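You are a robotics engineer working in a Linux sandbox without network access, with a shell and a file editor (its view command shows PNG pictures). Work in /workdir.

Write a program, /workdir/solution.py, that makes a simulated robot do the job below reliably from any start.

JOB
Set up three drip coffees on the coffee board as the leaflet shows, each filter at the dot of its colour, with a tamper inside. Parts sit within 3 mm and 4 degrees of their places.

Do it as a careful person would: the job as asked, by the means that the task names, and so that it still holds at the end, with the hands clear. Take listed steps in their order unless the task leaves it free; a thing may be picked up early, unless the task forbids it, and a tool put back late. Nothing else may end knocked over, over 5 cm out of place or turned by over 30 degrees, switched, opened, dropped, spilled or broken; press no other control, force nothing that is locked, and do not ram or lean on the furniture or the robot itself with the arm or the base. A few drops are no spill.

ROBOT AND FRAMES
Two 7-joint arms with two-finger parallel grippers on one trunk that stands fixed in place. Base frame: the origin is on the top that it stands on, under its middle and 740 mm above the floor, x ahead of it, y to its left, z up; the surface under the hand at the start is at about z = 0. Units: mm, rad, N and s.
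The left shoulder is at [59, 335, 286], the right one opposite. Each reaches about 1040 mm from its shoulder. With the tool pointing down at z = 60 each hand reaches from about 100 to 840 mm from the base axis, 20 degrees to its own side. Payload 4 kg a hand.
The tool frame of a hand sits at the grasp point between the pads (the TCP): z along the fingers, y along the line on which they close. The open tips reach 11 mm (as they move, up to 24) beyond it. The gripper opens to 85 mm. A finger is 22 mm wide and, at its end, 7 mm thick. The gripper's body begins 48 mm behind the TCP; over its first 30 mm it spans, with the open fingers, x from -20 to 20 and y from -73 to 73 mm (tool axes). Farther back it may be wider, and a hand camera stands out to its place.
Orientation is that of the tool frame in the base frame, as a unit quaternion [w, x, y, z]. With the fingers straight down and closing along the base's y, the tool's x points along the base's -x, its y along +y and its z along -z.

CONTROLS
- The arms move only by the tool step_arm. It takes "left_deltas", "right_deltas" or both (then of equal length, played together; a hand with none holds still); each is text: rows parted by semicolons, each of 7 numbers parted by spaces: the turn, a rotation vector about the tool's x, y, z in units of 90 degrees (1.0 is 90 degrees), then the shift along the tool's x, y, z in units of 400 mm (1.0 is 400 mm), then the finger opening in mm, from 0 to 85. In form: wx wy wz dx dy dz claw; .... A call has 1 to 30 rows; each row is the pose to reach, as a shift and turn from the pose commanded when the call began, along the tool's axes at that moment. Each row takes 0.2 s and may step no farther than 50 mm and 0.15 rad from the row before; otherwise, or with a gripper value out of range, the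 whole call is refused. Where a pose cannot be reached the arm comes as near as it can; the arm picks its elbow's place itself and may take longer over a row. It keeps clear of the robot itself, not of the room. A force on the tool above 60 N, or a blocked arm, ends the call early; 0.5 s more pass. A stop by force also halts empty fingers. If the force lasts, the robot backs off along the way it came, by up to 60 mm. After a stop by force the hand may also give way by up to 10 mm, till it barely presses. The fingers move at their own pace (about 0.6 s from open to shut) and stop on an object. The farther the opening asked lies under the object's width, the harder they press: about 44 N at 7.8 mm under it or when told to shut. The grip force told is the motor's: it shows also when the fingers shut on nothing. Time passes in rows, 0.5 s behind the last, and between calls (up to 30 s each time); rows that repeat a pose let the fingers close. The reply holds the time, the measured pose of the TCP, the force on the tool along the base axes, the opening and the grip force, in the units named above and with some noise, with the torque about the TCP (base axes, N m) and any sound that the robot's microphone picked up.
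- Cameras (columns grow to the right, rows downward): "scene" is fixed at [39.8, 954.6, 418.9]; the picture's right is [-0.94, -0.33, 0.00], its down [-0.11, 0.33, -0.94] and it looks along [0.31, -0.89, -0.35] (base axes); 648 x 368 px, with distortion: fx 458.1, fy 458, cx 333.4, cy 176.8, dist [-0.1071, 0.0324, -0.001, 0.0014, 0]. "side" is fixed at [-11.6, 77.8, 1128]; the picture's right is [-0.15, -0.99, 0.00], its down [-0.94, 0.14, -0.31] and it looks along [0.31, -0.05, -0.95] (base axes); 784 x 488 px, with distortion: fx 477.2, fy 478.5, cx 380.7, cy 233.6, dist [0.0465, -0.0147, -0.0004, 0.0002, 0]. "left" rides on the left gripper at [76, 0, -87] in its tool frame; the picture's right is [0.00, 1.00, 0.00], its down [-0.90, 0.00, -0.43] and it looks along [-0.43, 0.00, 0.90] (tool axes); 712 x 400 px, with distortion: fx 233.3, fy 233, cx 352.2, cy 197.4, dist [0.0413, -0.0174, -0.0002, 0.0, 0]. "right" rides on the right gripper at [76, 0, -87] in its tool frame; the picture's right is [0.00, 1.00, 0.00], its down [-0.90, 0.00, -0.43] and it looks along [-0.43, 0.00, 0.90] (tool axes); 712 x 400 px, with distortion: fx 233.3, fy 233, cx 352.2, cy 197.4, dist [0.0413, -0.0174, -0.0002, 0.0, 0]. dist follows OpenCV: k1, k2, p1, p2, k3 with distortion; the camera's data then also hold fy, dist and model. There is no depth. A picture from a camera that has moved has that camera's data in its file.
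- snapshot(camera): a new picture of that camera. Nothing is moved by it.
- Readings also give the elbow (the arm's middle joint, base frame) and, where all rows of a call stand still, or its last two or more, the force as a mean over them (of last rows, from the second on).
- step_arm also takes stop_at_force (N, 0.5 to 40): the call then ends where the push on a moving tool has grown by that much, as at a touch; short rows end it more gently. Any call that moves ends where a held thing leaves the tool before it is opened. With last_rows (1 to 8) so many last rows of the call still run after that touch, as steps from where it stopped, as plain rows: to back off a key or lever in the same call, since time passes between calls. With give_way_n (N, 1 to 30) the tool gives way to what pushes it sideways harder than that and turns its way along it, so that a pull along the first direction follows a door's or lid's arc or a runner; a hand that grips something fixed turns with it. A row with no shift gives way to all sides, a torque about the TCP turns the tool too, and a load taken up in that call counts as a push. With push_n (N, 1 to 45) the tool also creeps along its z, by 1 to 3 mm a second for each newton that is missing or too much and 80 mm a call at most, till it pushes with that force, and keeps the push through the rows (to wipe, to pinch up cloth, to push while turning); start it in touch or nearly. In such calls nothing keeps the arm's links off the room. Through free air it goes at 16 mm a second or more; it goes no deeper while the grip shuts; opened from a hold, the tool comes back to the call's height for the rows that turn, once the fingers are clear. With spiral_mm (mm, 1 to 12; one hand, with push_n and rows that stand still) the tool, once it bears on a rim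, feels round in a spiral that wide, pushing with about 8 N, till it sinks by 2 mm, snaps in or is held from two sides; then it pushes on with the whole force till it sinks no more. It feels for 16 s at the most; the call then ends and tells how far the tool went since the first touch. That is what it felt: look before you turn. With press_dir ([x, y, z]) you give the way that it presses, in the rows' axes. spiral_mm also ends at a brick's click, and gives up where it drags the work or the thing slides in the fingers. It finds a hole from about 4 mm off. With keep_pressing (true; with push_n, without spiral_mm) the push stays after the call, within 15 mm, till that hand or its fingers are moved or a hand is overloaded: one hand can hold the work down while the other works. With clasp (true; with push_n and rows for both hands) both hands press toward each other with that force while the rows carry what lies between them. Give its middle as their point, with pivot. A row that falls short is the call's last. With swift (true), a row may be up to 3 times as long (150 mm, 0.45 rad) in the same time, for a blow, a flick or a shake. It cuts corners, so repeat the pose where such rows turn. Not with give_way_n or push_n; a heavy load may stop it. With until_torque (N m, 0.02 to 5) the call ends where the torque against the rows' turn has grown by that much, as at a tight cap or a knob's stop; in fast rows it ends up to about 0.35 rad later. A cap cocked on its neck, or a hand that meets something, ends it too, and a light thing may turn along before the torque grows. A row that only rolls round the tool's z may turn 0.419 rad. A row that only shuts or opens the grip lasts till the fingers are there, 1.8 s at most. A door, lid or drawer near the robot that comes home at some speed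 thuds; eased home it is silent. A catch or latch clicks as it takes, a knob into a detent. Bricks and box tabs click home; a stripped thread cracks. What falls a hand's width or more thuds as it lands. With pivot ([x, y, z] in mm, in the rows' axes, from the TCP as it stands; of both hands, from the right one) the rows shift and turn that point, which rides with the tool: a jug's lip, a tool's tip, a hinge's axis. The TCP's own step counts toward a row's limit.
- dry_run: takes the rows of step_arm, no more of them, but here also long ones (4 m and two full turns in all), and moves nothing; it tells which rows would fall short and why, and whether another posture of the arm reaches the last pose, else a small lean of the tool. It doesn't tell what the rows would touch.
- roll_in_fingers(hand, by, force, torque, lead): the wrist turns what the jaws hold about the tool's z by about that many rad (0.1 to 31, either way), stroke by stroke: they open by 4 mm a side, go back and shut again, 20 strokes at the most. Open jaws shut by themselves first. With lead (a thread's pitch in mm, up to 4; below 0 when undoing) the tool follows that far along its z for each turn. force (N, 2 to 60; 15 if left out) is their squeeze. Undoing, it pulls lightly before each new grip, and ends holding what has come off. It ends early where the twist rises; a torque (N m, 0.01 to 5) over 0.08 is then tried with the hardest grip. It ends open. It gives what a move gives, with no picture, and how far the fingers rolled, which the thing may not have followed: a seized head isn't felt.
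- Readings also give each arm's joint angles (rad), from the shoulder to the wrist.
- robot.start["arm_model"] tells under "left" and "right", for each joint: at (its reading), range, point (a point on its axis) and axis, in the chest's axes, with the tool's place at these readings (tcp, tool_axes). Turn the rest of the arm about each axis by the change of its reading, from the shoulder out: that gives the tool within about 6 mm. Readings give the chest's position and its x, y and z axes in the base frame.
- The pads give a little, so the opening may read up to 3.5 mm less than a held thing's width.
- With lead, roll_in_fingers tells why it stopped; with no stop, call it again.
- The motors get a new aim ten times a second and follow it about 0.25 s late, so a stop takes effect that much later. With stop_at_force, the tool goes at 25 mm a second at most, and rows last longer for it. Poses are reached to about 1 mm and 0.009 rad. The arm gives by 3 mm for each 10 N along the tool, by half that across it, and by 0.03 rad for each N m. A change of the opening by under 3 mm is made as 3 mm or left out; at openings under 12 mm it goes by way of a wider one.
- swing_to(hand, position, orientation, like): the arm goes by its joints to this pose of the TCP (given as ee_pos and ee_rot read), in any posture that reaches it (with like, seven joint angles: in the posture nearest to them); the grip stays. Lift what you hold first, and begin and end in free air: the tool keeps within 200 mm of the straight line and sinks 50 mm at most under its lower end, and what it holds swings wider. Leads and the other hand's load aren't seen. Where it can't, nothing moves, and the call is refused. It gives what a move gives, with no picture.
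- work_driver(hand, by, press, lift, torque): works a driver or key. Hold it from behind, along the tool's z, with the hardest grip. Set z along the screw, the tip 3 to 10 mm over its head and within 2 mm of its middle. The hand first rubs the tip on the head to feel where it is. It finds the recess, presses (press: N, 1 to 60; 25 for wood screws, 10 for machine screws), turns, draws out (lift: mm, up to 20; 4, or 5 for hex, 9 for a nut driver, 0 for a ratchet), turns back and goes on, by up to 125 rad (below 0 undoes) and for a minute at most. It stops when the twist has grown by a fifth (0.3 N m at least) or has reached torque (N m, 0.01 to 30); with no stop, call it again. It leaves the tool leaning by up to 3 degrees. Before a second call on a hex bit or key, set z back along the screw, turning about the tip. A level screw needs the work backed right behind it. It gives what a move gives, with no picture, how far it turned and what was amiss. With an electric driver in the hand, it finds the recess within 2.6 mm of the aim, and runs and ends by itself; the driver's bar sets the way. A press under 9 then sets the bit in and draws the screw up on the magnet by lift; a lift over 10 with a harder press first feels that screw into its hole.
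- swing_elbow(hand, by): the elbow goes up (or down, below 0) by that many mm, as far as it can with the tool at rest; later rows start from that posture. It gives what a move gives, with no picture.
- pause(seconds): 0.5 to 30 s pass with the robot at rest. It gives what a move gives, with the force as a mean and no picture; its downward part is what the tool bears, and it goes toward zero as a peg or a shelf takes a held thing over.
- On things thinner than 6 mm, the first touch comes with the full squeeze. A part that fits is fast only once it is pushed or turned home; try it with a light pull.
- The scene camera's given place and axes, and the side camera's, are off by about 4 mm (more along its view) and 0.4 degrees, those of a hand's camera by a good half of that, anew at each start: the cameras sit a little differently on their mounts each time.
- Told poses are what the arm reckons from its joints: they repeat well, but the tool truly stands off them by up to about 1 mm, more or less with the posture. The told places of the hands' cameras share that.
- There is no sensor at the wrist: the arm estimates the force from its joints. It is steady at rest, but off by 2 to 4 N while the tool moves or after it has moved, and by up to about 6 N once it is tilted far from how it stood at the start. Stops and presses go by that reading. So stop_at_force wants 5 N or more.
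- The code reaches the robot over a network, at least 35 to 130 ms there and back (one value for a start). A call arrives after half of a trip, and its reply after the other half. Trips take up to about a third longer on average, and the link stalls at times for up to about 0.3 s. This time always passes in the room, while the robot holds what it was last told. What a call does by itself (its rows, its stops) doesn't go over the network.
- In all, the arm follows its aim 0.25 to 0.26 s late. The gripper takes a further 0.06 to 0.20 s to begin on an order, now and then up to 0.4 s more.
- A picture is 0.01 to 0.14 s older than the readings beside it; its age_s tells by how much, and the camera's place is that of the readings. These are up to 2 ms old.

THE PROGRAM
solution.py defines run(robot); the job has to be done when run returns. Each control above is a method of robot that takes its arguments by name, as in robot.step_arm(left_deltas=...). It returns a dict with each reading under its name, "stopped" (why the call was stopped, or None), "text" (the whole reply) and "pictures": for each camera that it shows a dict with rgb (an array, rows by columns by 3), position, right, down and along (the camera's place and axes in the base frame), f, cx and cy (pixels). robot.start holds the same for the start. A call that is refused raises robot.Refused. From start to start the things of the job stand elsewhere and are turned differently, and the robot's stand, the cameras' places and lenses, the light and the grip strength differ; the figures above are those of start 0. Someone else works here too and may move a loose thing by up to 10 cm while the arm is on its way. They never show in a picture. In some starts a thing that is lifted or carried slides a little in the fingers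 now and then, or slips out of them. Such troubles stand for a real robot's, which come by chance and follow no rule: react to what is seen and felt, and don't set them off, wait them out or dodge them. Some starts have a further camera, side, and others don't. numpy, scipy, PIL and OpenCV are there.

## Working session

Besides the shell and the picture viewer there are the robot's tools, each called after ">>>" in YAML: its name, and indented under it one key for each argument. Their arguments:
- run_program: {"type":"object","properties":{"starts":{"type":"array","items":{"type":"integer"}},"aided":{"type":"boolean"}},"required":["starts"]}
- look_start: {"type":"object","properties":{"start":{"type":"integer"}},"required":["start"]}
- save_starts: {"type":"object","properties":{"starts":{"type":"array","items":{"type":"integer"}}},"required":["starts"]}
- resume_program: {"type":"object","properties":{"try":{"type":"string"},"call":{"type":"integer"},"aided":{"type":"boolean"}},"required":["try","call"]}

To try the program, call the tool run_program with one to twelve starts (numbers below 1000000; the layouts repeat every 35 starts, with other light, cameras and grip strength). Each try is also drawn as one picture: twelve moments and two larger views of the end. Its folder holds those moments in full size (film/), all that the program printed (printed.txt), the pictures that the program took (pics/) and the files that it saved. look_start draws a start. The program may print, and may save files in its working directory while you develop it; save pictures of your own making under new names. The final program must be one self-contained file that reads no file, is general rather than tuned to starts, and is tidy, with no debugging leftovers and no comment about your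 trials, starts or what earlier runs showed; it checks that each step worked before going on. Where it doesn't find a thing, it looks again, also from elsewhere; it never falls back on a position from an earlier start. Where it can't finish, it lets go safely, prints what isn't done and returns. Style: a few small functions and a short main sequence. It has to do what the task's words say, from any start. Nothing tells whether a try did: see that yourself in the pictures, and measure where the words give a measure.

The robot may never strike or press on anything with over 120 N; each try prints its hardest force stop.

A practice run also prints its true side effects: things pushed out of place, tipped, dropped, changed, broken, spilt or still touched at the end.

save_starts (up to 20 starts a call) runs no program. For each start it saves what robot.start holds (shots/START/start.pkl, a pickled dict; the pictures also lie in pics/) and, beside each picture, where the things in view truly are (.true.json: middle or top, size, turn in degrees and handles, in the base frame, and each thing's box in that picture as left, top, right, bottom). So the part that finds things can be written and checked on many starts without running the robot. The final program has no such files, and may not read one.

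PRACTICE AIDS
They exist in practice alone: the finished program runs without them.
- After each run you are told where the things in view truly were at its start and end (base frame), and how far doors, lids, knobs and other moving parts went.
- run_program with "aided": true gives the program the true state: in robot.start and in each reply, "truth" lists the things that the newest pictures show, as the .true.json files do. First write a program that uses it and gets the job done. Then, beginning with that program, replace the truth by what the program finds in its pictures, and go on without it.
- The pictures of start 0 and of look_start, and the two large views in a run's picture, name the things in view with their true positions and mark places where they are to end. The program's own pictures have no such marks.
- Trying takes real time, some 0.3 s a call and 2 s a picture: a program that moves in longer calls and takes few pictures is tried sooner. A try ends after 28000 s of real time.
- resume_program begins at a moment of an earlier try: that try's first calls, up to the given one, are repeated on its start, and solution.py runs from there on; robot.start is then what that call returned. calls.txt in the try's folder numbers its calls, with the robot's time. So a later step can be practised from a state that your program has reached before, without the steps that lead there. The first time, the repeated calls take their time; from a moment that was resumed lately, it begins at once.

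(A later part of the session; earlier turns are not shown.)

```bash
cd /workdir/dev; wc -l src/*; cat build.sh; cat src/05_dev.py src/10_head.py src/20_shot.py
```

```text
   74 src/05_dev.py
  202 src/10_head.py
   85 src/20_shot.py
  305 src/30_see.py
  194 src/40_arm.py
  120 src/50_room.py
  146 src/60_plan.py
  379 src/70_job.py
   52 src/90_drop.py
 1557 total
#!/bin/bash
# build.sh [final | drop KINDS]
cd /workdir/dev/src
if [ "$1" = final ]; then cat 10_* 20_* 30_* 40_* 50_* 60_* 70_* | grep -v '# DEV$' > /workdir/solution.py
else cat 05_* 10_* 20_* 30_* 40_* 50_* 60_* 70_* > /workdir/solution.py; fi
if [ "$1" = drop ]; then cat 90_drop.py >> /workdir/solution.py; echo "DROP_KINDS = '$2'.split()" >> /workdir/solution.py; fi
python3 -m py_compile /workdir/solution.py && wc -l /workdir/solution.py; python3 -m pyflakes /workdir/solution.py 2>/dev/null | head
import json as _json, time as _time, builtins as _b
_LOG = []; _S = dict(tag='look', info=None, truth=None, t=0, t0=_time.time(), j3=0)
_NAMES = {'glass': 'small coffee glass', 'plate': 'drip plate', 'cup': 'filter cup', 'tamper': 'coffee tamper', 'lid': 'filter lid', 'tin': 'coffee tin'}
def _true(part, truth=None):
    import numpy as np
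    ts = [t for t in truth or _S['truth'] or [] if _NAMES[part.kind] in t['name'] and (part.colour or '') in t['name']]
    if not ts: return None, None
    mid = (part.foot + part.top) / 2
    t = min(ts, key=lambda t: np.linalg.norm(np.array(t['centre']) - mid))
    return mid - t['centre'], t['tilt']
def _f(v, n=1):
    import numpy as np
    return 'None' if v is None else '[' + ' '.join(f'{x:.{n}f}' for x in np.atleast_1d(v)) + ']'
def note(what, *a):
    import numpy as np
    if what in ('vs', 'held', 'seated', 'over'):
        def enc(x):
            if isinstance(x, Part): return dict(kind=x.kind, colour=x.colour, foot=x.foot.tolist(), axis=x.axis.tolist(), score=float(x.score), lying=x.lying)
            if isinstance(x, Arm): return dict(hand=x.hand, at=x.at.tolist(), axes=x.axes.tolist(), yaw=x.pose.yaw, tilt=x.pose.tilt, q=x.joints.tolist(), aim=x.aim_at.tolist())
            return x.tolist() if isinstance(x, np.ndarray) else x
        open('events.jsonl', 'a').write(_json.dumps([what, len(_LOG) - 1, *map(enc, a)]) + '\n')
    if what in ('move', 'swing'):
        arm, pose, reply, reached = a; _S['t'] = reply['t']
        extra = [l[:120] for l in reply['text'].split('\n') if 'short' in l or 'heard' in l]
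        if abs(arm.joints[2]) > 1.3: print(f"  t{reply['t']} DRIFT {arm.hand} {_f(arm.joints, 2)}")
        if 'as much as was asked' in (reply['stopped'] or '') and not extra: pass
        elif reply['stopped'] or extra or not reached:
            print(f"  t{reply['t']} ODD {what} {arm.hand} {_f(pose.at)} yaw {pose.yaw:.2f} tilt {pose.tilt:.2f} err {_f(arm.at - pose.at)} w {arm.width} F {reply[arm.hand + '_force']} q {_f(arm.joints, 2)} {reply['stopped']} {extra}")
    elif what == 'tag':
        _S['tag'] = a[0]; p = a[1]; _S['info'] = dict(kind=p.kind, colour=p.colour, foot=p.foot.tolist(), axis=p.axis.tolist(), lying=p.lying)
    elif what == 'pic':
        arm, reply = a; _S['truth'] = reply.get('truth')
        _LOG.append(dict(tag=_S['tag'], hand=arm.hand, at=arm.at.tolist(), axes=arm.axes.tolist(), width=arm.width, truth=reply.get('truth'), info=_S['info'], mount=arm.mount.tolist(), t=_S['t']))
        _S['tag'] = 'look'; _S['info'] = None
        _json.dump(_LOG, open('piclog.json', 'w'))
    elif what in ('cand', 'dot'):
        pass
    elif what == 'lying':
        p, shot, fits = a; e, tilt = _true(p)
        print(f"  lying? {p} {_f(p.middle, 0)} head {np.degrees(np.arctan2(p.axis[1], p.axis[0])):.0f} round {p.score:.2f} cert {certainty(shot, p):.2f} err {_f(e)} tilt {tilt}")
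    elif what == 'dots seen':
        if not a[0]: print('  NO DOTS')
    elif what == 'dots':
        n, res, x, cal = a
        if cal or n == 0 or abs(x[:2]).max() > 1.2: print('  dots', n, 'rms', round(float(res[:2 * n].std()), 2) if n else '', _f(x[:2]), _f(np.degrees(x[2]), 2), (_f(x[3:6]), _f(np.degrees(x[6:]), 2)) if cal else '')
    elif what == 'shift':
        old, new = a
        if np.linalg.norm(old.foot - new.foot) > 8: print(f"  t{_S['t']} MOVED {old} {_f(old.foot, 0)} -> {_f(new.foot, 0)} score {new.score:.2f} err {_f(_true(new)[0])}")
    elif what == 'new':
        if _S.get('surveyed'): print(f"  t{_S['t']} NEW {a[0]} {_f(a[0].foot, 0)} {a[0].score:.2f} err {_f(_true(a[0])[0])}")
    elif what == 'surveyed':
        T = a[0]; _S['surveyed'] = True; truth = [t for l in _LOG for t in l['truth'] or []]
        print('board', _f(T.board.middle), round(np.degrees(T.board.yaw), 2), T.board.order, 'leaflet', _f(T.leaflet.front, 0), round(np.degrees(T.leaflet.yaw), 1), 'parts', len(T.loose), 't', _S['t'])
        print('  ' + '; '.join(f"{p} {_f(p.foot[:2], 0)} {p.score:.2f}" + (f" e{np.linalg.norm(_true(p, truth)[0]):.0f}" if truth and _true(p, truth)[0] is not None else '') for p in T.loose))
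    elif what == 'plan':
        part, best, cost = a
        if best is None and _S.get('noplan') is part: return
        _S['noplan'] = part
        print(f"t{_S['t']} plan {part} {_f(part.foot, 0)}", best and (best[0].hand, _f(best[0].polar(best[1]), 2)), round(float(cost), 2))
    elif what == 'vs':
        tag, part, arm = a[:3]; e, tilt = _true(part); R = turn(UP, arm.pose.yaw)
        print(f"  {tag} {part} score {part.score:.2f} err {_f(None if e is None else e @ R)} tilt {tilt}" + (f" off {_f((part.foot - a[3])[:2])}" if len(a) > 3 else '') + (f" w {arm.width} in tool {_f(arm.axes.T @ (part.foot - arm.at))}" if tag == 'grip' else ''))
    elif what == 'held':
        load, seen, arm = a; R = turn(UP, arm.pose.yaw); e, tilt = _true(seen)
        d = (seen.foot - load.foot) @ R
        print(f"  held {'SLID' if np.linalg.norm(d) > 1.5 else ''} {_f(d)} lean {np.degrees((seen.axis - load.axis) @ R[:, 0]):.1f} score {seen.score:.2f} err {_f(None if e is None else e @ R)} tilt {tilt} tool tilt {arm.pose.tilt:.2f}")
    elif what in ('seated', 'over'):
        print(f"  {what} {a[0]} {_f(a[0].foot - a[1])}")
    elif what == 'end':
        print('robot time', _S['t'], 'wall', round(_time.time() - _S['t0']), 'cpu', round(_time.process_time())); print(' ' * 2000 + '.')
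    else:
        print(' ', what, *a)


"""Sets up three drip coffees on the coffee board, in the order of the leaflet.

Lengths are in mm and angles in rad, in the base frame unless said otherwise.
A part's place is its foot: the middle of its underside.
"""
from collections import Counter
from dataclasses import dataclass, field, replace
from functools import cached_property, partial
from itertools import chain, permutations, product

import cv2
import numpy as np
from scipy.optimize import least_squares
from scipy.spatial.distance import cdist
from scipy.spatial.transform import Rotation


@dataclass(frozen=True)
class Kind:
    radius: float
    height: float
    seat: float = 0      # height of its foot in the finished stack
    width: float = 0     # its width where it is gripped
    grip: float = 0      # height of that spot over its foot
    tips: float = 0      # how far down the finger tips may go
    opening: float = 0   # finger opening on the way to it
    plunge: float = 0    # how deep it goes into the part below
    max_tilt: float = 0  # greatest lean of the hand when it is set in


KINDS = {
    'glass': Kind(29, 82, 16, 57, 76, 56, 80, 8, 0.65),
    'plate': Kind(39, 16, 92, 77.5, 13, 3, 85, 6, 0.65),
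    'cup': Kind(28, 60, 96, 56, 50, 36, 78, 4, 0.65),
    'tamper': Kind(24.5, 35, 118, 13, 30, 23, 26, 38, 0.3),
    'lid': Kind(30, 28, 150, 15, 23, 15, 38, 6, 0.65),
    'tin': Kind(43, 100),
}
LYING = {  # as it lies on its side: the lean of its axis and the height of its foot
    'glass': (np.radians(86), 23.5),
    'cup': (np.radians(88), 28.0),
}
STEPS = ('glass', 'plate', 'cup', 'tamper', 'lid')
GOES_INTO = {'plate': 'glass', 'cup': 'plate', 'tamper': 'cup', 'lid': 'cup'}
COLOURS = ('red', 'blue', 'gold')
COLOURED = ('plate', 'cup', 'lid')
KNOBBED = ('tamper', 'lid')

BOARD_SIZE = np.array([120.0, 336.0, 24.0])
RECESS_PITCH, RECESS_X, DOT_X, DOT_RADIUS = 108.0, 6.0, -43.0, 9.0
LEAFLET_SIZE, LEAFLET_LEAN = np.array([193.0, 420.0, 305.0]), np.radians(30)

UP = np.array([0.0, 0.0, 1.0])
LEVEL = np.array([1.0, 1.0, 0.0])
DOWN = np.diag([-1.0, 1.0, -1.0])


class Trouble(Exception):
    """A step did not work; the message says why."""


class Missing(Trouble):
    """A part cannot be had, so trying again is of no use."""


class Stuck(Trouble):
    """An arm did not get where it was sent."""


class Dropped(Trouble):
    """A part slipped out of the fingers."""

    def __init__(self, part):
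        super().__init__(f'the {part} slipped out of the fingers')
        self.part = part


@dataclass(eq=False)
class Part:
    kind: str
    colour: str | None
    foot: np.ndarray
    axis: np.ndarray = field(default_factory=UP.copy)
    score: float = 0.0
    lying: bool = False  # it has fallen over and has not been stood up since

    def __str__(self):
        return f'{self.colour or ""} {self.kind}'.strip()

    @property
    def look(self):
        return 'lying ' * self.lying + self.kind

    @property
    def grip(self):
        """The point of its axis at which it is gripped."""
        kind = KINDS[self.kind]
        return self.foot + (kind.height - 30 if self.lying else kind.grip) * self.axis

    @property
    def middle(self):
        return (self.foot + self.top) / 2

    @property
    def opening(self):
        return 68 if self.lying else KINDS[self.kind].opening

    @property
    def heading(self):
        return np.arctan2(self.axis[1], self.axis[0])

    @property
    def top(self):
        return self.foot + KINDS[self.kind].height * self.axis

    def is_like(self, other):
        return (self.kind, self.colour) == (other.kind, other.colour)

    def stood(self, spot):
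        return Part(self.kind, self.colour, spot)

    def laid(self, spot, heading):
        """This part on its side, with its middle over the spot and its mouth toward the heading."""
        lean, height = LYING[self.kind]
        axis = turn(UP, heading) @ [np.sin(lean), 0, np.cos(lean)]
        return Part(self.kind, self.colour, spot + UP * height - axis * LEVEL * KINDS[self.kind].height / 2, axis, lying=True)

    def hull(self):
        rim = circle(KINDS[self.kind].radius + 3) @ axes_along(self.axis).T
        return np.vstack([self.foot + rim, self.top + rim])

    def box(self):
        kind = KINDS[self.kind]
        return self.middle, axes_along(self.axis), np.array([kind.radius, kind.radius, kind.height / 2])


def turn(axis, angle):
    return Rotation.from_rotvec(np.multiply.outer(angle, axis)).as_matrix()


def axes_along(axis):
    """A frame whose z is the axis."""
    return Rotation.align_vectors([axis], [UP])[0].as_matrix()


def apart(a, b):
    return float(np.hypot(a[0] - b[0], a[1] - b[1]))


def circle(radius, z=0.0, count=48):
    a = np.linspace(0, 2 * np.pi, count, endpoint=False)
    return np.stack([radius * np.cos(a), radius * np.sin(a), np.full(count, float(z))], 1)


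def ramp(value, low, high):
    return np.clip((value - low) / (high - low), 0, 1)


@dataclass
class Board:
    middle: np.ndarray
    yaw: float
    order: tuple

    def point(self, colour, x, z):
        y = (1 - self.order.index(colour)) * RECESS_PITCH
        return self.middle + turn(UP, self.yaw) @ [x, y, z]

    def dot(self, colour):
        return self.point(colour, DOT_X, BOARD_SIZE[2])

    def seat(self, kind, colour, offset=0):
        """The part as it is to sit at the dot of this colour."""
        return Part(kind, colour if kind in COLOURED else None, self.point(colour, RECESS_X, KINDS[kind].seat) + offset)

    def box(self):
        return self.middle + UP * BOARD_SIZE / 2, turn(UP, self.yaw), BOARD_SIZE / 2

    def covers(self, spots):
        return (abs((spots - self.middle) @ turn(UP, self.yaw))[:, :2] < BOARD_SIZE[:2] / 2).all(1)


@dataclass
class Leaflet:
    front: np.ndarray  # the middle of its lower edge
    yaw: float

    @property
    def axes(self):
        return turn(UP, self.yaw) @ turn([0, 1, 0], LEAFLET_LEAN)

    def face(self):
        y, z = np.mgrid[-0.5:0.5:15j, 0:1:15j].reshape(2, -1)
        return self.front + np.c_[0 * y, y, z] * LEAFLET_SIZE @ self.axes.T

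    def boxes(self):
        """The leaflet, and the wall that it may stand against."""
        wall = np.array([self.front[0] + LEAFLET_SIZE[0] + 110, 0, 0])
        return [(self.front + self.axes @ (LEAFLET_SIZE * [0.5, 0, 0.5]), self.axes, LEAFLET_SIZE / 2 + 3),
                (wall, np.eye(3), np.array([100, 2000, 2000]))]


# ---------------------------------------------------------------- pictures

HUES = {'red': (356, 15), 'blue': (220, 28), 'gold': (46, 16), 'wood': (24, 12)}
MARKS = ('dark', 'line', 'milk', 'edge')
BLANK = (np.nan,) * 4


def tints(rgb):
    """How red, blue, gold and wooden each pixel is, from 0 to 1."""
    hue, saturation, value = cv2.split(cv2.cvtColor(np.nan_to_num(rgb), cv2.COLOR_RGB2HSV))
    vivid = ramp(saturation, 0.2, 0.4) * ramp(saturation * value, 0.03, 0.08) + 0 * rgb[..., 0]
    return np.dstack([vivid * ramp(abs((hue - middle + 180) % 360 - 180), span + 2, span - 4)
                      for middle, span in HUES.values()])


def marks(rgb):
    """How far each pixel is dark, on a dark line, milky and on an edge, from 0 to 1."""
    grey = np.nan_to_num(rgb.mean(2), nan=1)
    line = 1 - grey / cv2.morphologyEx(grey + 0.02, cv2.MORPH_CLOSE, np.ones((9, 9)))
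    milk = ramp(rgb[..., :2].mean(2) - rgb[..., 2], 0.02, 0.07) * ramp(rgb[..., 2], 0.45, 0.6)
    edge = cv2.blur(np.hypot(*np.gradient(cv2.GaussianBlur(grey, (0, 0), 0.8))), (3, 3))
    layers = ramp(rgb.max(2), 0.65, 0.45), ramp(line, 0.05, 0.15), milk, ramp(edge, 0.005, 0.012)
    return np.dstack(layers) + 0 * rgb[..., :1]


def gripper_solids(width):
    """The corners of the gripper's pads, links and palm, in the tool frame."""
    tip, pad = tip_reach(width), width / 2
    pads = list(product((-12, 12), (pad - 1, pad + 10), (tip + 1, tip - 42)))
    links = [*product((-20, 20), (pad + 5, pad + 22), [tip - 40]), *product((-20, 20), (5, 76), [-66])]
    palm = [*product((-21, 21), (-30, 30), [-50]), (30, -40, -80), (30, 40, -80)]
    return [np.multiply(solid, [1, side, 1]) for solid in (pads, links) for side in (1, -1)] + [np.array(palm)]


def table_grid(step):
    x, y = np.mgrid[0:760:step, -760:760:step].reshape(2, -1)
    return np.c_[x, y, np.zeros(len(x))]


def sample(image, pixels):
    return cv2.remap(image, np.float32(pixels), None, cv2.INTER_LINEAR, borderValue=BLANK)


class Shot:
    """A hand camera's picture: undistorted, with the table as white and the gripper blanked out."""

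    def __init__(self, picture, arm):
        self.told = np.array(picture['position']), np.array([picture[k] for k in ('right', 'down', 'along')]).T
        self.lens = np.array([[picture['f'], 0, picture['cx']], [0, picture['fy'], picture['cy']], [0, 0, 1]])
        self.remount(arm.mount)
        size = picture['rgb'].shape[1::-1]
        pixels, _ = cv2.initUndistortRectifyMap(self.lens, np.array(picture['dist']), None, self.lens, size, cv2.CV_32FC2)
        rgb = sample(np.float32(picture['rgb']), pixels)
        for solid in gripper_solids(arm.width):
            self.blank(rgb, arm.at + solid @ arm.axes.T)
        table = self.pick(rgb, table_grid(12))
        table = table[np.isfinite(table[:, 0])]
        white = np.median(table[table.min(1) >= np.percentile(table.min(1), 60)], 0)
        self.rgb = cv2.GaussianBlur(rgb / white, (3, 3), 0.6)
        self.tints, self.marks = tints(self.rgb), marks(self.rgb)

    def remount(self, mount):
        """Corrects the told place of the camera by a shift and a turn along its own axes."""
        at, axes = self.told
        self.at = at + axes @ mount[:3]
        self.matrix = self.lens @ (axes @ Rotation.from_rotvec(mount[3:]).as_matrix()).T

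    def project(self, points):
        rays = (points - self.at) @ self.matrix.T
        return rays[..., :2] / np.maximum(rays[..., 2:], 1)

    def on_plane(self, pixels, z):
        rays = np.c_[pixels, np.ones(len(pixels))] @ np.linalg.inv(self.matrix).T
        return self.at + rays * (z - self.at[2]) / np.minimum(rays[:, 2:], -0.1)

    def pick(self, image, points):
        return sample(image, self.project(points)[None])[0]

    def blank(self, image, corners):
        """Blanks out what a convex solid hides."""
        corners = corners[(corners - self.at) @ self.matrix[2] > 10]
        if len(corners):
            cv2.fillConvexPoly(image, cv2.convexHull(np.int32(self.project(corners))), BLANK)
```

```bash
cd /workdir/dev; cat src/30_see.py
```

```text
# ---------------------------------------------------------------- finding things

STEP, LINE, INNER = 'step', 'dark line', 'step from dull to vivid'
NEAR, FAR = 'step on the near side', 'step on the far side'
EDGES = {  # radius, height and form of the edges that a part shows, its rim first
    'glass': [(27.75, 81, LINE), (23.25, 25, STEP), (24.2, 2, NEAR)],
    'plate': [(38.6, 16, STEP), (22.25, 8, FAR), (37, 6, NEAR)],
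    'cup': [(26.1, 59.5, INNER), (28.1, 59.5, STEP), (27.7, 4.5, NEAR)],
    'tamper': [(24.4, 2.5, FAR), (5.75, 35, STEP), (24.5, 0, NEAR)],
    'lid': [(29.9, 7.3, FAR), (7.5, 26, STEP), (29.9, 6, NEAR)],
    'tin': [(42.5, 100, STEP), (42.5, 0, NEAR)],
    'lying glass': [((22.6, 23.25), (9, 24), STEP), (23.25, 25, STEP), (22.6, 8, STEP), (23.5, 0, STEP),
                    ((25.3, 28.5), (30, 80), STEP), (27.75, 81, LINE)],
    'lying cup': [((26.5, 28), (14, 58), STEP), (28.1, 59.5, STEP), (26.1, 59.5, STEP), (27.2, 12, NEAR), (27.7, 4.5, NEAR)],
}
RIM_CONTRAST = {'glass': 0.15, 'plate': 0.12, 'cup': 0.08, 'tamper': 0.025, 'lid': 0.12, 'tin': 0.03,
                'lying glass': 0.06, 'lying cup': 0.12}
MOUNT_PLAY = np.array([2, 2, 3, 0.005, 0.005, 0.005])


def edge_strength(rgb, loops, form=STEP, shift=0):
    """How clearly closed loops of pixels, widened by the shift, run along an edge, point by point."""
    def read(step):
        return sample(rgb, loops + shift * out + step)

    def change(step):
        difference = read(step) - read(-step)
        return np.sqrt(np.einsum('...i,...i', difference, difference))
    along = np.roll(loops, -1, 1) - np.roll(loops, 1, 1)
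    along /= np.hypot(along[..., :1], along[..., 1:]) + 1e-6
    out = along[..., ::-1] * np.float32([-1, 1])
    if form == LINE:
        inner, middle, outer = (read(k * out).sum(2) for k in (-2.7, 0, 2.7))
        return np.maximum(np.minimum(inner, outer) - middle, 0)
    strength = np.maximum(change(out) - change(along), 0)
    return strength * ramp(np.ptp(read(out), 2) - np.ptp(read(-out), 2), -0.03, 0.03) if form == INNER else strength


class Rings:
    """Reads a picture along circles round the axes of many trial parts at once."""

    def __init__(self, shot, feet, frames=np.eye(3), count=48):
        self.shot, self.out = shot, circle(1, 0, count)
        self.eye = np.float32((shot.at - feet)[:, None] @ frames)
        self.matrix = np.float32(np.swapaxes(shot.matrix @ frames, -1, -2))

    def pixels(self, points):
        rays = (np.float32(points) - self.eye) @ self.matrix
        return rays[..., :2] / np.maximum(rays[..., 2:], 1)

    def ring(self, radius, z):
        """The pixels of a circle; given two radii and heights, of the flanks of the cone between them."""
        if np.isscalar(z):
            return self.pixels(self.out * radius + UP * z)
        side, share = np.cross(UP, self.eye), np.arcsin(self.out[:, 1:2]) / np.pi + 0.5
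        side = side / np.linalg.norm(side, axis=2, keepdims=True) * np.sign(self.out[:, :1])
        return self.pixels(side * np.interp(share, (0, 1), radius) + UP * np.interp(share, (0, 1), z))

    def mean(self, image, radius, z):
        """The mean over the part of the circle that is in view, if that is most of it."""
        values = sample(image, self.ring(radius, z))
        seen = np.isfinite(values[..., 0]).sum(1, keepdims=True)
        return np.nansum(values, 1) / np.where(seen > 0.55 * len(self.out), seen, np.nan)

    def edge(self, radius, z, form=STEP, shift=0):
        return edge_strength(self.shot.rgb, self.ring(radius, z), form, shift)

    def outline(self, kind):
        """How well the trial parts' edges lie on those of the picture."""
        total = 0
        for radius, z, form in EDGES[kind]:
            facing = (self.eye @ self.out.T)[:, 0] > np.mean(radius)
            merit = np.sqrt(self.edge(radius, z, form) + 0.01) - 0.15
            total += np.nansum(merit * {NEAR: facing, FAR: ~facing}.get(form, 1), 1)
        return total / len(self.out)

    def roundness(self, kind, edge=0):
        """The share of the trial parts' rims, as far as they are in view, that lies on an edge."""
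        strength = np.fmax.reduce([self.edge(*EDGES[kind][edge], shift) for shift in (-1, 0, 1)])
        seen = np.maximum(np.isfinite(strength).sum(1), len(self.out) / 3)
        return np.nansum(ramp(strength / RIM_CONTRAST[kind], 0.3, 1), 1) / seen

    def likeness(self, kind):
        """How much the trial parts look like this kind, from 0 to 1, for each of its colours."""
        def tint(radius, z):
            return self.mean(self.shot.tints, radius, z)[:, :3]

        def plain(radius, z):
            return 1 - self.mean(self.shot.tints, radius, z).sum(1, keepdims=True).clip(0, 1)

        def mark(name, radius, z):
            return self.mean(self.shot.marks, radius, z)[:, [MARKS.index(name)]]

        def hollow():
            """Whether the mouth is darker than the foot, and much so where it faces the camera."""
            mouth, foot = (self.mean(self.shot.rgb, 16, z).max(1, keepdims=True) for z in (60, 0))
            facing = ramp((self.eye[..., 2] - 60) / np.linalg.norm(self.eye, axis=2), 0.15, 0.4)
            return ramp(mouth / foot * (1 + 1.5 * facing), 3, 1.5)
        cues = {
            'glass': lambda: (mark('line', 27.75, 81), 1 - mark('line', 20, 81), 1 - mark('dark', 18, 81) / 2,
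                              ramp(mark('milk', 15, 25), 0, 0.6)),
            'plate': lambda: (tint(35, 15), tint(24, 9), 1 - tint(45, 15), ramp(mark('edge', 39, 16), 0.3, 0.9)),
            'cup': lambda: (mark('dark', 21, 60), mark('dark', 10, 60), ramp(tint(26.5, 60), 0, 0.5),
                            plain(35, 60) ** 0.5, 1 - mark('dark', 33, 60) / 2, ramp(mark('edge', 28, 60), 0.3, 0.9)),
            'tamper': lambda: (mark('edge', 24, 3), ramp(mark('edge', 12, 3), 0, 0.5), ramp(mark('edge', 39, 0), 1, 0.4),
                               plain(18, 3), 1 - mark('milk', 15, 3), 1 - mark('dark', 18, 3), 1 - mark('dark', 36, 0)),
            'lid': lambda: (ramp(tint(25, 8), 0.3, 0.8), ramp(tint(16, 10), 0.2, 0.6), 1 - tint(36, 7), plain(3, 27),
                            ramp(mark('edge', 30, 7), 0.3, 0.9)),
            'tin': lambda: (mark('edge', 42, 100), plain(34, 100), 1 - mark('edge', 30, 100), 1 - mark('edge', 15, 100),
                            ramp(1 - plain(42, 50), 0, 0.2)),
            'lying glass': lambda: (ramp(mark('milk', (17, 17), (12, 21)), 0.2, 0.7), 1 - mark('milk', (29, 29), (8, 25))),
            'lying cup': lambda: (ramp(tint((22, 22), (10, 40)), 0.3, 0.9), 1 - tint((34, 34), (5, 55)), hollow()),
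        }[kind]()
        return np.nan_to_num(np.prod(np.broadcast_arrays(*cues), 0))


def best_fit(score, spread):
    """The offset that scores best, found by ever narrower random trials."""
    random = np.random.default_rng(0)
    trials = random.uniform(-1, 1, (600 * np.count_nonzero(spread), len(spread)))
    trials = trials * abs(trials) * spread
    for _ in range(7):
        best = trials[np.argsort(score(trials))[-20:]]
        trials = np.vstack([best, best.mean(0) + random.normal(size=(250, 20)) @ (best - best.mean(0)) / 3])
    return best.mean(0)


def measure(shot, part, spread, yaw=0.0, stiffness=0.0):
    """The part with its edges fitted to the picture; its score is the roundness of the clearer main edge.

    spread bounds the shifts ahead, sideways and up, the lean ahead and the turn; stiffness holds each back."""
    def poses(offsets):
        spin = Rotation.from_rotvec(offsets[:, 3:] @ level.T[1:]).as_matrix()
        return part.grip + spin @ (part.foot - part.grip) + offsets[:, :3] @ level.T, spin @ axes_along(part.axis)

    def score(offsets):
        return Rings(shot, *poses(offsets)).outline(part.look) - 0.03 * np.log1p((offsets * stiffness) ** 2).sum(1)
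    level = turn(UP, yaw)
    feet, frames = poses(best_fit(score, spread)[None])
    score = max(Rings(shot, feet, frames).roundness(part.look, edge)[0] for edge in (0, 1))
    return replace(part, foot=feet[0], axis=frames[0, :, 2], score=score)


def locate(shot, part, reach):
    """Measures a part that rests on something level, within reach of where it is thought to be."""
    return measure(shot, part, [reach, reach, 0, 0, reach / 30 * part.lying])


def rings_of(shot, part):
    return Rings(shot, part.foot[None], axes_along(part.axis))


def certainty(shot, part):
    """How surely the picture shows this measured part, from 0 to 1."""
    rings, colour = rings_of(shot, part), COLOURS.index(part.colour) if part.colour else 0
    return rings.roundness(part.look)[0] ** 2 * rings.likeness(part.look)[0, colour]


def best_of(shot, trials, reach):
    """Of several guesses at how a part rests, the one that fits the picture best, measured."""
    fits = [locate(shot, trial, reach) for trial in trials]
    return max(fits, key=lambda fit: rings_of(shot, fit).outline(fit.look)[0] * certainty(shot, fit) ** 0.5)


def detect(shot, kind, spots):
    """The upright parts of this kind that the picture shows at any of the spots."""
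    scores = Rings(shot, spots, count=16).likeness(kind)
    for _ in range(6):
        index, colour = np.unravel_index(scores.argmax(), scores.shape)
        if scores[index, colour] < 0.25:
            return
        scores[np.linalg.norm(spots - spots[index], axis=1) < 45] = 0
        part = locate(shot, Part(kind, COLOURS[colour] if kind in COLOURED else None, spots[index]), 10)
        part.score = certainty(shot, part)
        note('cand', part, shot)  # DEV
        if part.score > (0.3 if kind == 'tin' else 0.55):
            yield replace(part, score=part.score - np.linalg.norm(part.foot - shot.at) / 2000)


def in_view(shot, spots, height, solids):
    """The spots over which the picture shows a point at this height, near enough and clear of the solids."""
    free = shot.rgb[..., 0].copy()
    for solid in solids:
        shot.blank(free, solid)
    spots = spots[np.linalg.norm((spots - shot.at) * LEVEL, axis=1) < 380]
    return spots[np.isfinite(shot.pick(free, spots + UP * height))]


def find_parts(shot, kinds, spots, solids):
    """The upright parts in the picture, leaving out what lies behind the solids."""
    found = []
    for kind in sorted(kinds, key=lambda kind: kind != 'cup'):  # a cup's wall can pass for a lid
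        shown = in_view(shot, spots, EDGES[kind][0][1], solids + [part.hull() for part in found if part.kind == 'cup'])
        found += detect(shot, kind, shown) if len(shown) else ()
    return found


def find_lying(shot, like, spots, solids):
    """A part like this one that lies on its side clear of the solids; None if the picture shows none."""
    height = LYING[like.kind][1]
    if like.colour:  # the body of a cup is looked for, or the milk near the foot of a glass
        image, layer, size, to_middle = shot.tints, COLOURS.index(like.colour), 23, 0
    else:
        image, layer, size, to_middle = shot.marks, MARKS.index('milk'), 9, 24.5
    spots = in_view(shot, spots, height, solids)
    scores = np.nan_to_num(Rings(shot, spots).mean(image, size, height)[:, layer]) if len(spots) else np.zeros(1)
    for _ in range(3):
        if scores.max() < 0.5:
            break
        near = np.linalg.norm(spots - spots[scores.argmax()], axis=1) < 45
        spot = spots[near & (scores > 0.9 * scores.max())].mean(0)
        scores[near] = 0
        part = best_of(shot, [like.laid(spot + way, np.arctan2(*way[1::-1])) for way in circle(to_middle + 0.1, 0, 12)], 12)
        note('lying', part, shot, None)  # DEV
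        if certainty(shot, part) > 0.5:
            return part
    return None


def find_dots(shot):
    """The coloured dots that the picture shows whole, as (colour, place)."""
    for index, colour in enumerate(COLOURS):
        _, _, stats, middles = cv2.connectedComponentsWithStats(np.uint8(shot.tints[..., index] > 0.5))
        spots = shot.on_plane(middles[stats[:, cv2.CC_STAT_AREA] > 12], BOARD_SIZE[2])
        inside, around = (sample(shot.tints, Rings(shot, spots).ring(DOT_RADIUS + k, 0)).mean(1)[:, index] for k in (-3, 4))
        for spot in spots[inside - around > 0.6]:
            spot += best_fit(lambda shifts: np.nansum(Rings(shot, spot + shifts).edge(DOT_RADIUS, 0) ** 0.5, 1), [2, 2, 0])
            edge = Rings(shot, spot[None]).edge(DOT_RADIUS, 0)
            note('dot', colour, spot, edge)  # DEV
            if np.mean(edge > 0.03) > 0.9:
                yield colour, spot


def find_board(shots):
    """The board, from three dots in a row with wood on one side of them; None if it is not seen."""
    def support(board):
        far_side = np.array([board.point(colour, 40, BOARD_SIZE[2]) for colour in COLOURS])
        red, _, blue = np.vstack([shot.pick(shot.rgb, far_side) for shot in shots]).T
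        hits = [colour for colour, dot in dots if apart(dot, board.dot(colour)) < 8]
        return len(hits) * (set(hits) == set(COLOURS)) * ((red - blue > 0.07).sum() > (red - blue < 0.07).sum())
    dots, boards = [dot for shot in shots for dot in find_dots(shot)], []
    for (first, a), (last, b) in permutations(dots, 2):
        if first != last and abs(apart(a, b) - 2 * RECESS_PITCH) < 8:
            yaw = np.arctan2(b[0] - a[0], a[1] - b[1])
            order = first, *set(COLOURS) - {first, last}, last
            boards.append(Board((a + b) / 2 * LEVEL - turn(UP, yaw)[:, 0] * DOT_X, yaw, order))
    return max(filter(support, boards), key=support, default=None)


def fit_board(board, shots, mount, calibrate=False):
    """The board and, if asked, the camera's mount, fitted to the dots; and how many of them were seen."""
    seen = [(shot, colour, shot.project(dot)) for shot in shots for colour, dot in find_dots(shot)
            if apart(dot, board.dot(colour)) < 12]

    def misses(x):
        trial = replace(board, middle=board.middle + [*x[:2], 0], yaw=board.yaw + x[2])
        for shot in shots:
            shot.remount(mount + x[3:])
        return np.concatenate([shot.project(trial.dot(colour)) - pixel for shot, colour, pixel in seen] + [0.2 * x / play])
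    play = np.r_[10, 10, 0.03, MOUNT_PLAY] if calibrate else np.r_[5, 5, 0.01, MOUNT_PLAY / 1000]
    x = least_squares(misses, np.zeros(9), x_scale=play, loss='soft_l1', f_scale=0.4).x
    note('dots', len(seen), misses(x), x, calibrate)  # DEV
    return replace(board, middle=board.middle + [*x[:2], 0], yaw=board.yaw + x[2]), mount + x[3:], len(seen)


def tracked_points(a, b):
    """Corners that two nearby pictures both show, as points in the room."""
    grey = [np.uint8(np.nan_to_num(shot.rgb.mean(2) * 200).clip(0, 255)) for shot in (a, b)]
    mask = cv2.erode(np.uint8(np.isfinite(a.rgb[..., 0])), np.ones((21, 21)))
    here = cv2.goodFeaturesToTrack(grey[0], 600, 0.01, 5, mask=mask)[:, 0]
    there = cv2.calcOpticalFlowPyrLK(*grey, here, None, winSize=(15, 15), maxLevel=4)[0]
    back = cv2.calcOpticalFlowPyrLK(*grey[::-1], there, None, winSize=(15, 15), maxLevel=4)[0]
    points = cv2.triangulatePoints(*(shot.matrix @ np.c_[np.eye(3), -shot.at] for shot in (a, b)), here.T, there.T)
    points = (points[:3] / points[3]).T
    return points[(np.linalg.norm(back - here, axis=1) < 0.5) & (np.linalg.norm(b.project(points) - there, axis=1) < 1.5)]


def find_leaflet(a, b):
    """The leaflet, as the leaning plane with most print on it; None if it is not seen whole."""
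    def densest(values, span):
        inside = (values >= values[:, None]) & (values < values[:, None] + span)
        return inside[inside.sum(1).argmax()]

    def plane(yaw):
        ahead, sideways, up = (points @ turn(UP, yaw)).T
        front = ahead - up * np.tan(LEAFLET_LEAN)
        on = densest(front, 8)
        return yaw, front[on], sideways[on]
    points = tracked_points(a, b)
    points = points[(points[:, 2] > 20) & (points[:, 2] < LEAFLET_SIZE[2])]
    if len(points) < 40:
        return None
    yaw, front, sideways = max(map(plane, np.arange(-0.7, 0.7, 0.005)), key=lambda fit: len(fit[1]))
    sideways = sideways[densest(sideways, LEAFLET_SIZE[1] - 5)]
    if len(sideways) < 40 or np.ptp(sideways) < 0.85 * LEAFLET_SIZE[1]:
        return None
    leaflet = Leaflet(turn(UP, yaw) @ [front.mean(), (sideways.min() + sideways.max()) / 2, 0], yaw)
    across, sides = leaflet.axes[:, 1], leaflet.face().reshape(15, 15, 3)[[0, -1]].reshape(-1, 3)

    def contrast(shift):
        step = a.pick(a.rgb, sides + (shift + 2) * across) - a.pick(a.rgb, sides + (shift - 2) * across)
        return np.nansum(np.linalg.norm(step, axis=1))
    return replace(leaflet, front=leaflet.front + max(range(-20, 21), key=contrast) * across)
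```

```bash
cd /workdir/dev; cat src/40_arm.py src/50_room.py
```

```text
# ---------------------------------------------------------------- arms

CAMERA = np.array([76.0, 0.0, -87.0])  # in the tool frame
SIGHT = np.array([-0.1, 0.0, 1.0])     # a line of sight from there that passes clear of what the hand holds
HIGH = 320.0                           # at this height the hand passes over everything
SQUASH = 6.5                           # a held part never reads this much narrower than it is


@dataclass(frozen=True)
class Pose:
    """A tool pose: pointing down, leant by tilt about the line of closing and by roll across it, turned by yaw."""
    at: np.ndarray
    yaw: float
    tilt: float = 0.0
    roll: float = 0.0

    @cached_property
    def axes(self):
        return Rotation.from_euler('ZXY', [self.yaw, self.roll, self.tilt]).as_matrix() @ DOWN

    def moved(self, shift):
        return replace(self, at=self.at + shift)

    def raised(self, z):
        """This pose, lifted to z if it is lower."""
        return self.moved(UP * max(z - self.at[2], 0))

    def backed(self, rise):
        """This pose, drawn back along the fingers until it has risen that much."""
        along = self.axes[:, 2]
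        return self.moved(along * rise / along[2])

    def watching(self, point):
        """This pose, shifted on the level until its camera has a good view of the point."""
        camera, sight = self.at + self.axes @ CAMERA, self.axes @ SIGHT
        return self.moved(point - camera - sight * (point - camera)[2] / sight[2])


def tip_reach(width):
    """How far the finger tips stand beyond the TCP at this opening."""
    return np.sqrt(57.15 ** 2 - (width / 2 - 5.6) ** 2) - 32.65


class Arm:
    def __init__(self, robot, hand):
        self.robot, self.hand = robot, hand
        self.side = 1 if hand == 'left' else -1
        model = robot.start['arm_model'][hand]
        joints = np.array(model['point'] + [model['tcp']]) + robot.start['chest position']
        self.shoulder = np.append(joints[0, :2], joints[1, 2])
        self.lengths = np.linalg.norm(np.diff(joints[[1, 3, 5, 7]], axis=0), axis=1)
        self.limits = np.array(model['range'])
        self.claw = 85.0
        self.mount = np.zeros(6)
        self.held = None  # the part between the fingers, in the tool frame
        self.read(robot.start)

    def read(self, reply, aim=None):
        """Takes in a reply and keeps track of the commanded pose; tells whether the aim was reached."""
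        self.at = np.array(reply[self.hand + '_ee_pos'])
        self.axes = Rotation.from_quat(reply[self.hand + '_ee_rot'], scalar_first=True).as_matrix()
        self.width = reply[self.hand + '_width']
        self.joints = np.array(reply[self.hand + '_joint angles'])
        self.elbow = np.array(reply[self.hand + '_elbow'])
        self.aim_at, self.aim_axes = self.at, self.axes
        if aim is None or reply['stopped']:
            return False
        lag = Rotation.from_matrix(self.axes @ aim.axes.T).as_rotvec()
        if np.linalg.norm(self.at - aim.at) > 5 or np.linalg.norm(lag) > 0.04:
            return False
        self.aim_at = aim.at + 0.5 * (self.at - aim.at)
        self.aim_axes = Rotation.from_rotvec(0.5 * lag).as_matrix() @ aim.axes
        return True

    @property
    def pose(self):
        yaw, roll, tilt = Rotation.from_matrix(self.aim_axes @ DOWN).as_euler('ZXY')
        return Pose(self.aim_at, yaw, tilt, roll if abs(roll) > 0.05 else 0.0)

    @property
    def load(self):
        """The held part, in the base frame."""
        return replace(self.held, foot=self.at + self.axes @ self.held.foot, axis=self.axes @ self.held.axis)

    def polar(self, pose):
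        """Radius, bearing, height, twist, tilt and roll about the shoulder, alike for both arms."""
        x, y = pose.at[:2] - self.shoulder[:2]
        bearing = np.arctan2(self.side * y, x)
        twist = (self.side * pose.yaw - bearing + 0.3) % (2 * np.pi) - 0.3
        return np.array([np.hypot(x, y), bearing, pose.at[2], twist, pose.tilt, pose.roll])

    def from_polar(self, radius, bearing, z=HIGH, twist=0.35, tilt=0.0, roll=0.0):
        x, y = self.shoulder[:2] + radius * np.array([np.cos(bearing), self.side * np.sin(bearing)])
        return Pose(np.array([x, y, z]), self.side * (bearing + twist), tilt, roll)

    def yaw_at(self, point, twist):
        return self.side * (self.polar(Pose(point, 0))[1] + twist)

    def posture(self, pose):
        """Joint angles with the elbow up, or None if the pose is out of easy reach."""
        upper, fore, hand = self.lengths
        mirror = np.diag([1, self.side, 1])
        axes = mirror @ pose.axes @ mirror
        x, y, z = mirror @ (pose.at - self.shoulder) - hand * axes[:, 2]
        span, bearing = np.linalg.norm([x, y, z]), np.arctan2(y, x)
        if not upper - fore < span < upper + fore - 12:
            return None
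        elbow = np.pi - np.arccos((upper ** 2 + fore ** 2 - span ** 2) / (2 * upper * fore))
        lean = np.arctan2(np.hypot(x, y), z) - np.arccos((upper ** 2 + span ** 2 - fore ** 2) / (2 * upper * span))
        wrist = (turn(UP, bearing) @ turn([0, 1, 0], lean + elbow)).T @ axes
        joints = np.array([-bearing, lean, 0, elbow, np.arctan2(wrist[1, 2], wrist[0, 2]),
                           np.arccos(np.clip(wrist[2, 2], -1, 1)), np.arctan2(-wrist[2, 1], wrist[2, 0])])
        inside = (joints > self.limits[:, 0] + 0.06) & (joints < self.limits[:, 1] - 0.06)
        return joints if inside.all() and abs(joints[4]) < 1.2 else None

    def reaches(self, poses):
        return all(self.posture(pose) is not None for pose in poses)

    def body(self):
        """The arm as balls (x, y, z, radius), from its base outward."""
        wrist = self.at - self.lengths[2] * self.axes[:, 2]
        chain = [self.shoulder * LEVEL, self.shoulder, self.elbow, wrist, self.at - 60 * self.axes[:, 2]]
        return np.vstack([np.c_[np.linspace(a, b, 14), np.full(14, radius)]
                          for a, b, radius in zip(chain, chain[1:], (52, 62, 55, 80))])

    @staticmethod
    def line(a, b):
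        """Poses along the straight way from a to b."""
        spin = np.array([(b.yaw - a.yaw + np.pi) % (2 * np.pi) - np.pi, b.tilt - a.tilt, b.roll - a.roll])
        count = int(max(np.linalg.norm(b.at - a.at) / 40, np.linalg.norm(spin) / 0.12)) + 1
        return [Pose(a.at + k * (b.at - a.at), *k * spin + [a.yaw, a.tilt, a.roll]) for k in np.arange(1, count + 1) / count]

    def arc(self, a, b):
        """Poses along the way round the shoulder from a to b."""
        a, b = self.polar(a), self.polar(b)
        d = b - a
        length = np.linalg.norm([d[0], max(a[0], b[0]) * d[1], d[2]])
        count = int(max(length / 40, np.linalg.norm([d[1] + d[3], *d[4:]]) / 0.12)) + 1
        return [self.from_polar(*(a + k * d)) for k in np.arange(1, count + 1) / count]

    def call(self, control, **arguments):
        try:
            return getattr(self.robot, control)(**arguments)
        except self.robot.Refused as refusal:
            raise Trouble(f'{control} was refused: {refusal}') from None

    def play(self, poses, **options):
        """Sends the poses as rows of one call; tells whether the last one was reached."""
        rows = []
        for pose in poses:
            spin = Rotation.from_matrix(self.aim_axes.T @ pose.axes).as_rotvec() / (np.pi / 2)
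            shift = self.aim_axes.T @ (pose.at - self.aim_at) / 400
            rows.append(' '.join(f'{v:.6f}' for v in (*spin, *shift, self.claw)))
        reply = self.call('step_arm', **{self.hand + '_deltas': ';'.join(rows)}, **options)
        reached = self.read(reply, poses[-1])
        note('move', self, poses[-1], reply, reached)  # DEV
        if self.held and ('left the tool' in (reply['stopped'] or '') or self.width < KINDS[self.held.kind].width - SQUASH):
            part, self.held = self.load, None
            raise Dropped(part)
        return reached

    def follow(self, poses):
        poses = poses + poses[-1:]
        for first in range(0, len(poses), 30):
            if not self.play(poses[first:first + 30]):
                raise Stuck(f'the {self.hand} arm did not get where it was sent')

    def go(self, *poses):
        """Moves in straight lines through the poses."""
        self.follow([step for a, b in zip((self.pose, *poses), poses) for step in self.line(a, b)])

    def feel(self, pose):
        """Moves gently toward the pose and stops at a touch; tells whether it got there."""
        return self.play(self.line(self.pose, pose), stop_at_force=7)

    def fingers(self, opening):
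        self.claw = float(np.clip(opening, 0, 85))
        self.play([self.pose])

    def swing(self, pose):
        """Goes to the pose by the joints, which also puts the elbow up again."""
        reply = self.call('swing_to', hand=self.hand, position=pose.at.tolist(), like=self.posture(pose).tolist(),
                          orientation=Rotation.from_matrix(pose.axes).as_quat(scalar_first=True).tolist())
        reached = self.read(reply, pose)
        note('swing', self, pose, reply, reached)  # DEV
        if not reached:
            raise Stuck(f'the {self.hand} arm did not swing to where it was sent')

    def look(self):
        reply = self.call('snapshot', camera=self.hand)
        note('pic', self, reply)  # DEV
        return Shot(reply['pictures'][self.hand], self)


# ---------------------------------------------------------------- the table and keeping clear

MAST_BALLS = np.c_[np.linspace([0, 0, 100], [-150, 0, 800], 30), np.full(30, 26)]
MAST_BOXES = [(np.array([0, 0, 92]), np.eye(3), np.array([77, 29, 17])),
              (np.array([0, 0, 40]), np.eye(3), np.array([44, 44, 40]))]


def hand_balls(width):
    """The hand with its wrist and cameras as balls (x, y, z, radius), in the tool frame."""
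    tip, pad = tip_reach(width), width / 2
    finger = [(x, pad + 6, tip - back, 7) for x in (-5, 5) for back in (7, 18, 29)]
    finger += [(0, pad + 14, tip - 46, 20), (0, (pad + 72) / 2, (tip - 124) / 2, 17), (0, 53, -78, 18),
               (0, 16, -80, 32), (62, 28, -157, 22)]
    middle = [(86, 0, -100, 24), (58, 0, -115, 14), (62, 0, -157, 22), (-42, 0, -100, 26)]
    middle += [(0, 0, -back, 43) for back in range(120, 340, 35)]
    return np.vstack([finger, np.multiply(finger, [1, -1, 1, 1]), middle])


def load_balls(held):
    """The outline of a held part as balls, in the tool frame."""
    kind = KINDS[held.kind]
    top = 8 if held.kind in KNOBBED else kind.height
    rims = np.vstack([circle(kind.radius - 3, z, 12) for z in (3, top / 2, top - 3)])
    return np.c_[held.foot + rims @ axes_along(held.axis).T, np.full(len(rims), 3)]


def outside(gaps):
    """Signed distance to a convex solid, given the gaps to its faces on the last axis."""
    return np.linalg.norm(np.maximum(gaps, 0), axis=-1) + np.minimum(gaps.max(-1), 0)


class Obstacles:
    def __init__(self, parts, boxes, balls):
        self.posts = np.array([(*p.foot[:2], KINDS[p.kind].radius, p.top[2]) for p in parts if not p.lying]).reshape(-1, 4)
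        self.boxes = MAST_BOXES + boxes + [part.box() for part in parts if part.lying]
        self.balls = np.vstack([MAST_BALLS, balls])

    def gaps(self, points):
        around = cdist(points[:, :2], self.posts[:, :2]) - self.posts[:, 2]
        gaps = [outside(np.dstack([around, points[:, 2:] - self.posts[:, 3]])).min(1, initial=np.inf),
                (cdist(points, self.balls[:, :3]) - self.balls[:, 3]).min(1)]
        return np.min(gaps + [outside(abs((points - middle) @ axes) - half) for middle, axes, half in self.boxes], 0)

    def clearance(self, poses, shape):
        """The least gap between the shape, at any of the poses, and the obstacles."""
        points = np.vstack([pose.at + shape[:, :3] @ pose.axes.T for pose in poses])
        radii = np.tile(shape[:, 3], len(poses))
        over_table = (points[:, 2] - radii).min()  # its height is well known, so a small gap will do
        return min((self.gaps(points) - radii).min(), over_table * 8)


class Table:
    """What is known of the things on the table."""

    def __init__(self):
        self.board = self.leaflet = None
        self.loose = []
        self.stacks = {colour: {} for colour in COLOURS}  # by kind, how far each part sits off its place

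    @property
    def placed(self):
        return [self.board.seat(kind, colour, stack[kind]) for colour, stack in self.stacks.items() for kind in stack]

    @property
    def free_height(self):
        return max([part.top[2] for part in self.loose + self.placed] + [KINDS['tin'].height]) + 18

    def lacks(self, part):
        """Whether a part like this one is still unaccounted for."""
        return sum(map(part.is_like, self.loose + self.placed)) < (1 if part.colour or part.kind == 'tin' else 3)

    def sightings(self, shots, wanted):
        """The loose parts that the pictures show, each once; one like the wanted part may be lying."""
        spots = table_grid(4)
        spots[self.board.covers(spots), 2] = BOARD_SIZE[2]
        solids = [self.leaflet.face()] + [part.hull() for part in self.placed]
        kinds = [kind for kind in KINDS if any(kind not in stack for stack in self.stacks.values())]
        lying, seen = [part.hull() for part in self.loose if part.lying], []
        upright = [part for shot in shots for part in find_parts(shot, kinds, spots, solids + lying)]
        for part in sorted(upright, key=lambda part: -part.score):
            if all(apart(part.foot, other.foot) > 45 for other in seen):
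                seen.append(part)
        if wanted and wanted.kind in LYING:
            solids += [part.hull() for part in self.loose if not part.lying]
            fallen = find_lying(shots[0], wanted, spots, solids + [part.hull() for part in seen if part.is_like(wanted)])
            if fallen:
                return [fallen] + [part for part in seen if apart(part.middle, fallen.middle) > 45]
        return seen

    def take_in(self, shots, wanted=None):
        """Brings the loose parts up to date; returns those of them that the pictures show."""
        fresh, shown = self.sightings(shots, wanted), []
        for new, old in sorted(product(fresh, self.loose), key=lambda pair: apart(pair[0].middle, pair[1].middle)):
            moved = apart(new.middle, old.middle)
            if new in fresh and old not in shown and new.is_like(old) and moved < (20 if self.lacks(new) else 130):
                if moved > 15 or new.score > old.score:
                    note('shift', old, new)  # DEV
                    vars(old).update(vars(new))
                fresh.remove(new)
                shown.append(old)
        for new in fresh:
            if self.lacks(new):
                note('new', new)  # DEV
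                self.loose.append(new)
                shown.append(new)
        return shown

    def take_out(self, part):
        self.loose = [other for other in self.loose if other is not part]
        for colour, stack in self.stacks.items():
            if apart(part.foot, self.board.seat(part.kind, colour).foot) < 15:
                stack.pop(part.kind, None)

    def obstacles(self, arms, arm, *without):
        """What is in the way of this arm, but for what stands at the places of the given parts."""
        parts = [part for part in self.loose + self.placed if all(apart(part.foot, other.foot) > 15 for other in without)]
        balls = np.vstack([other.body()[:14] if other is arm else other.body() for other in arms])
        return Obstacles(parts, self.leaflet.boxes() + [self.board.box()], balls)
```

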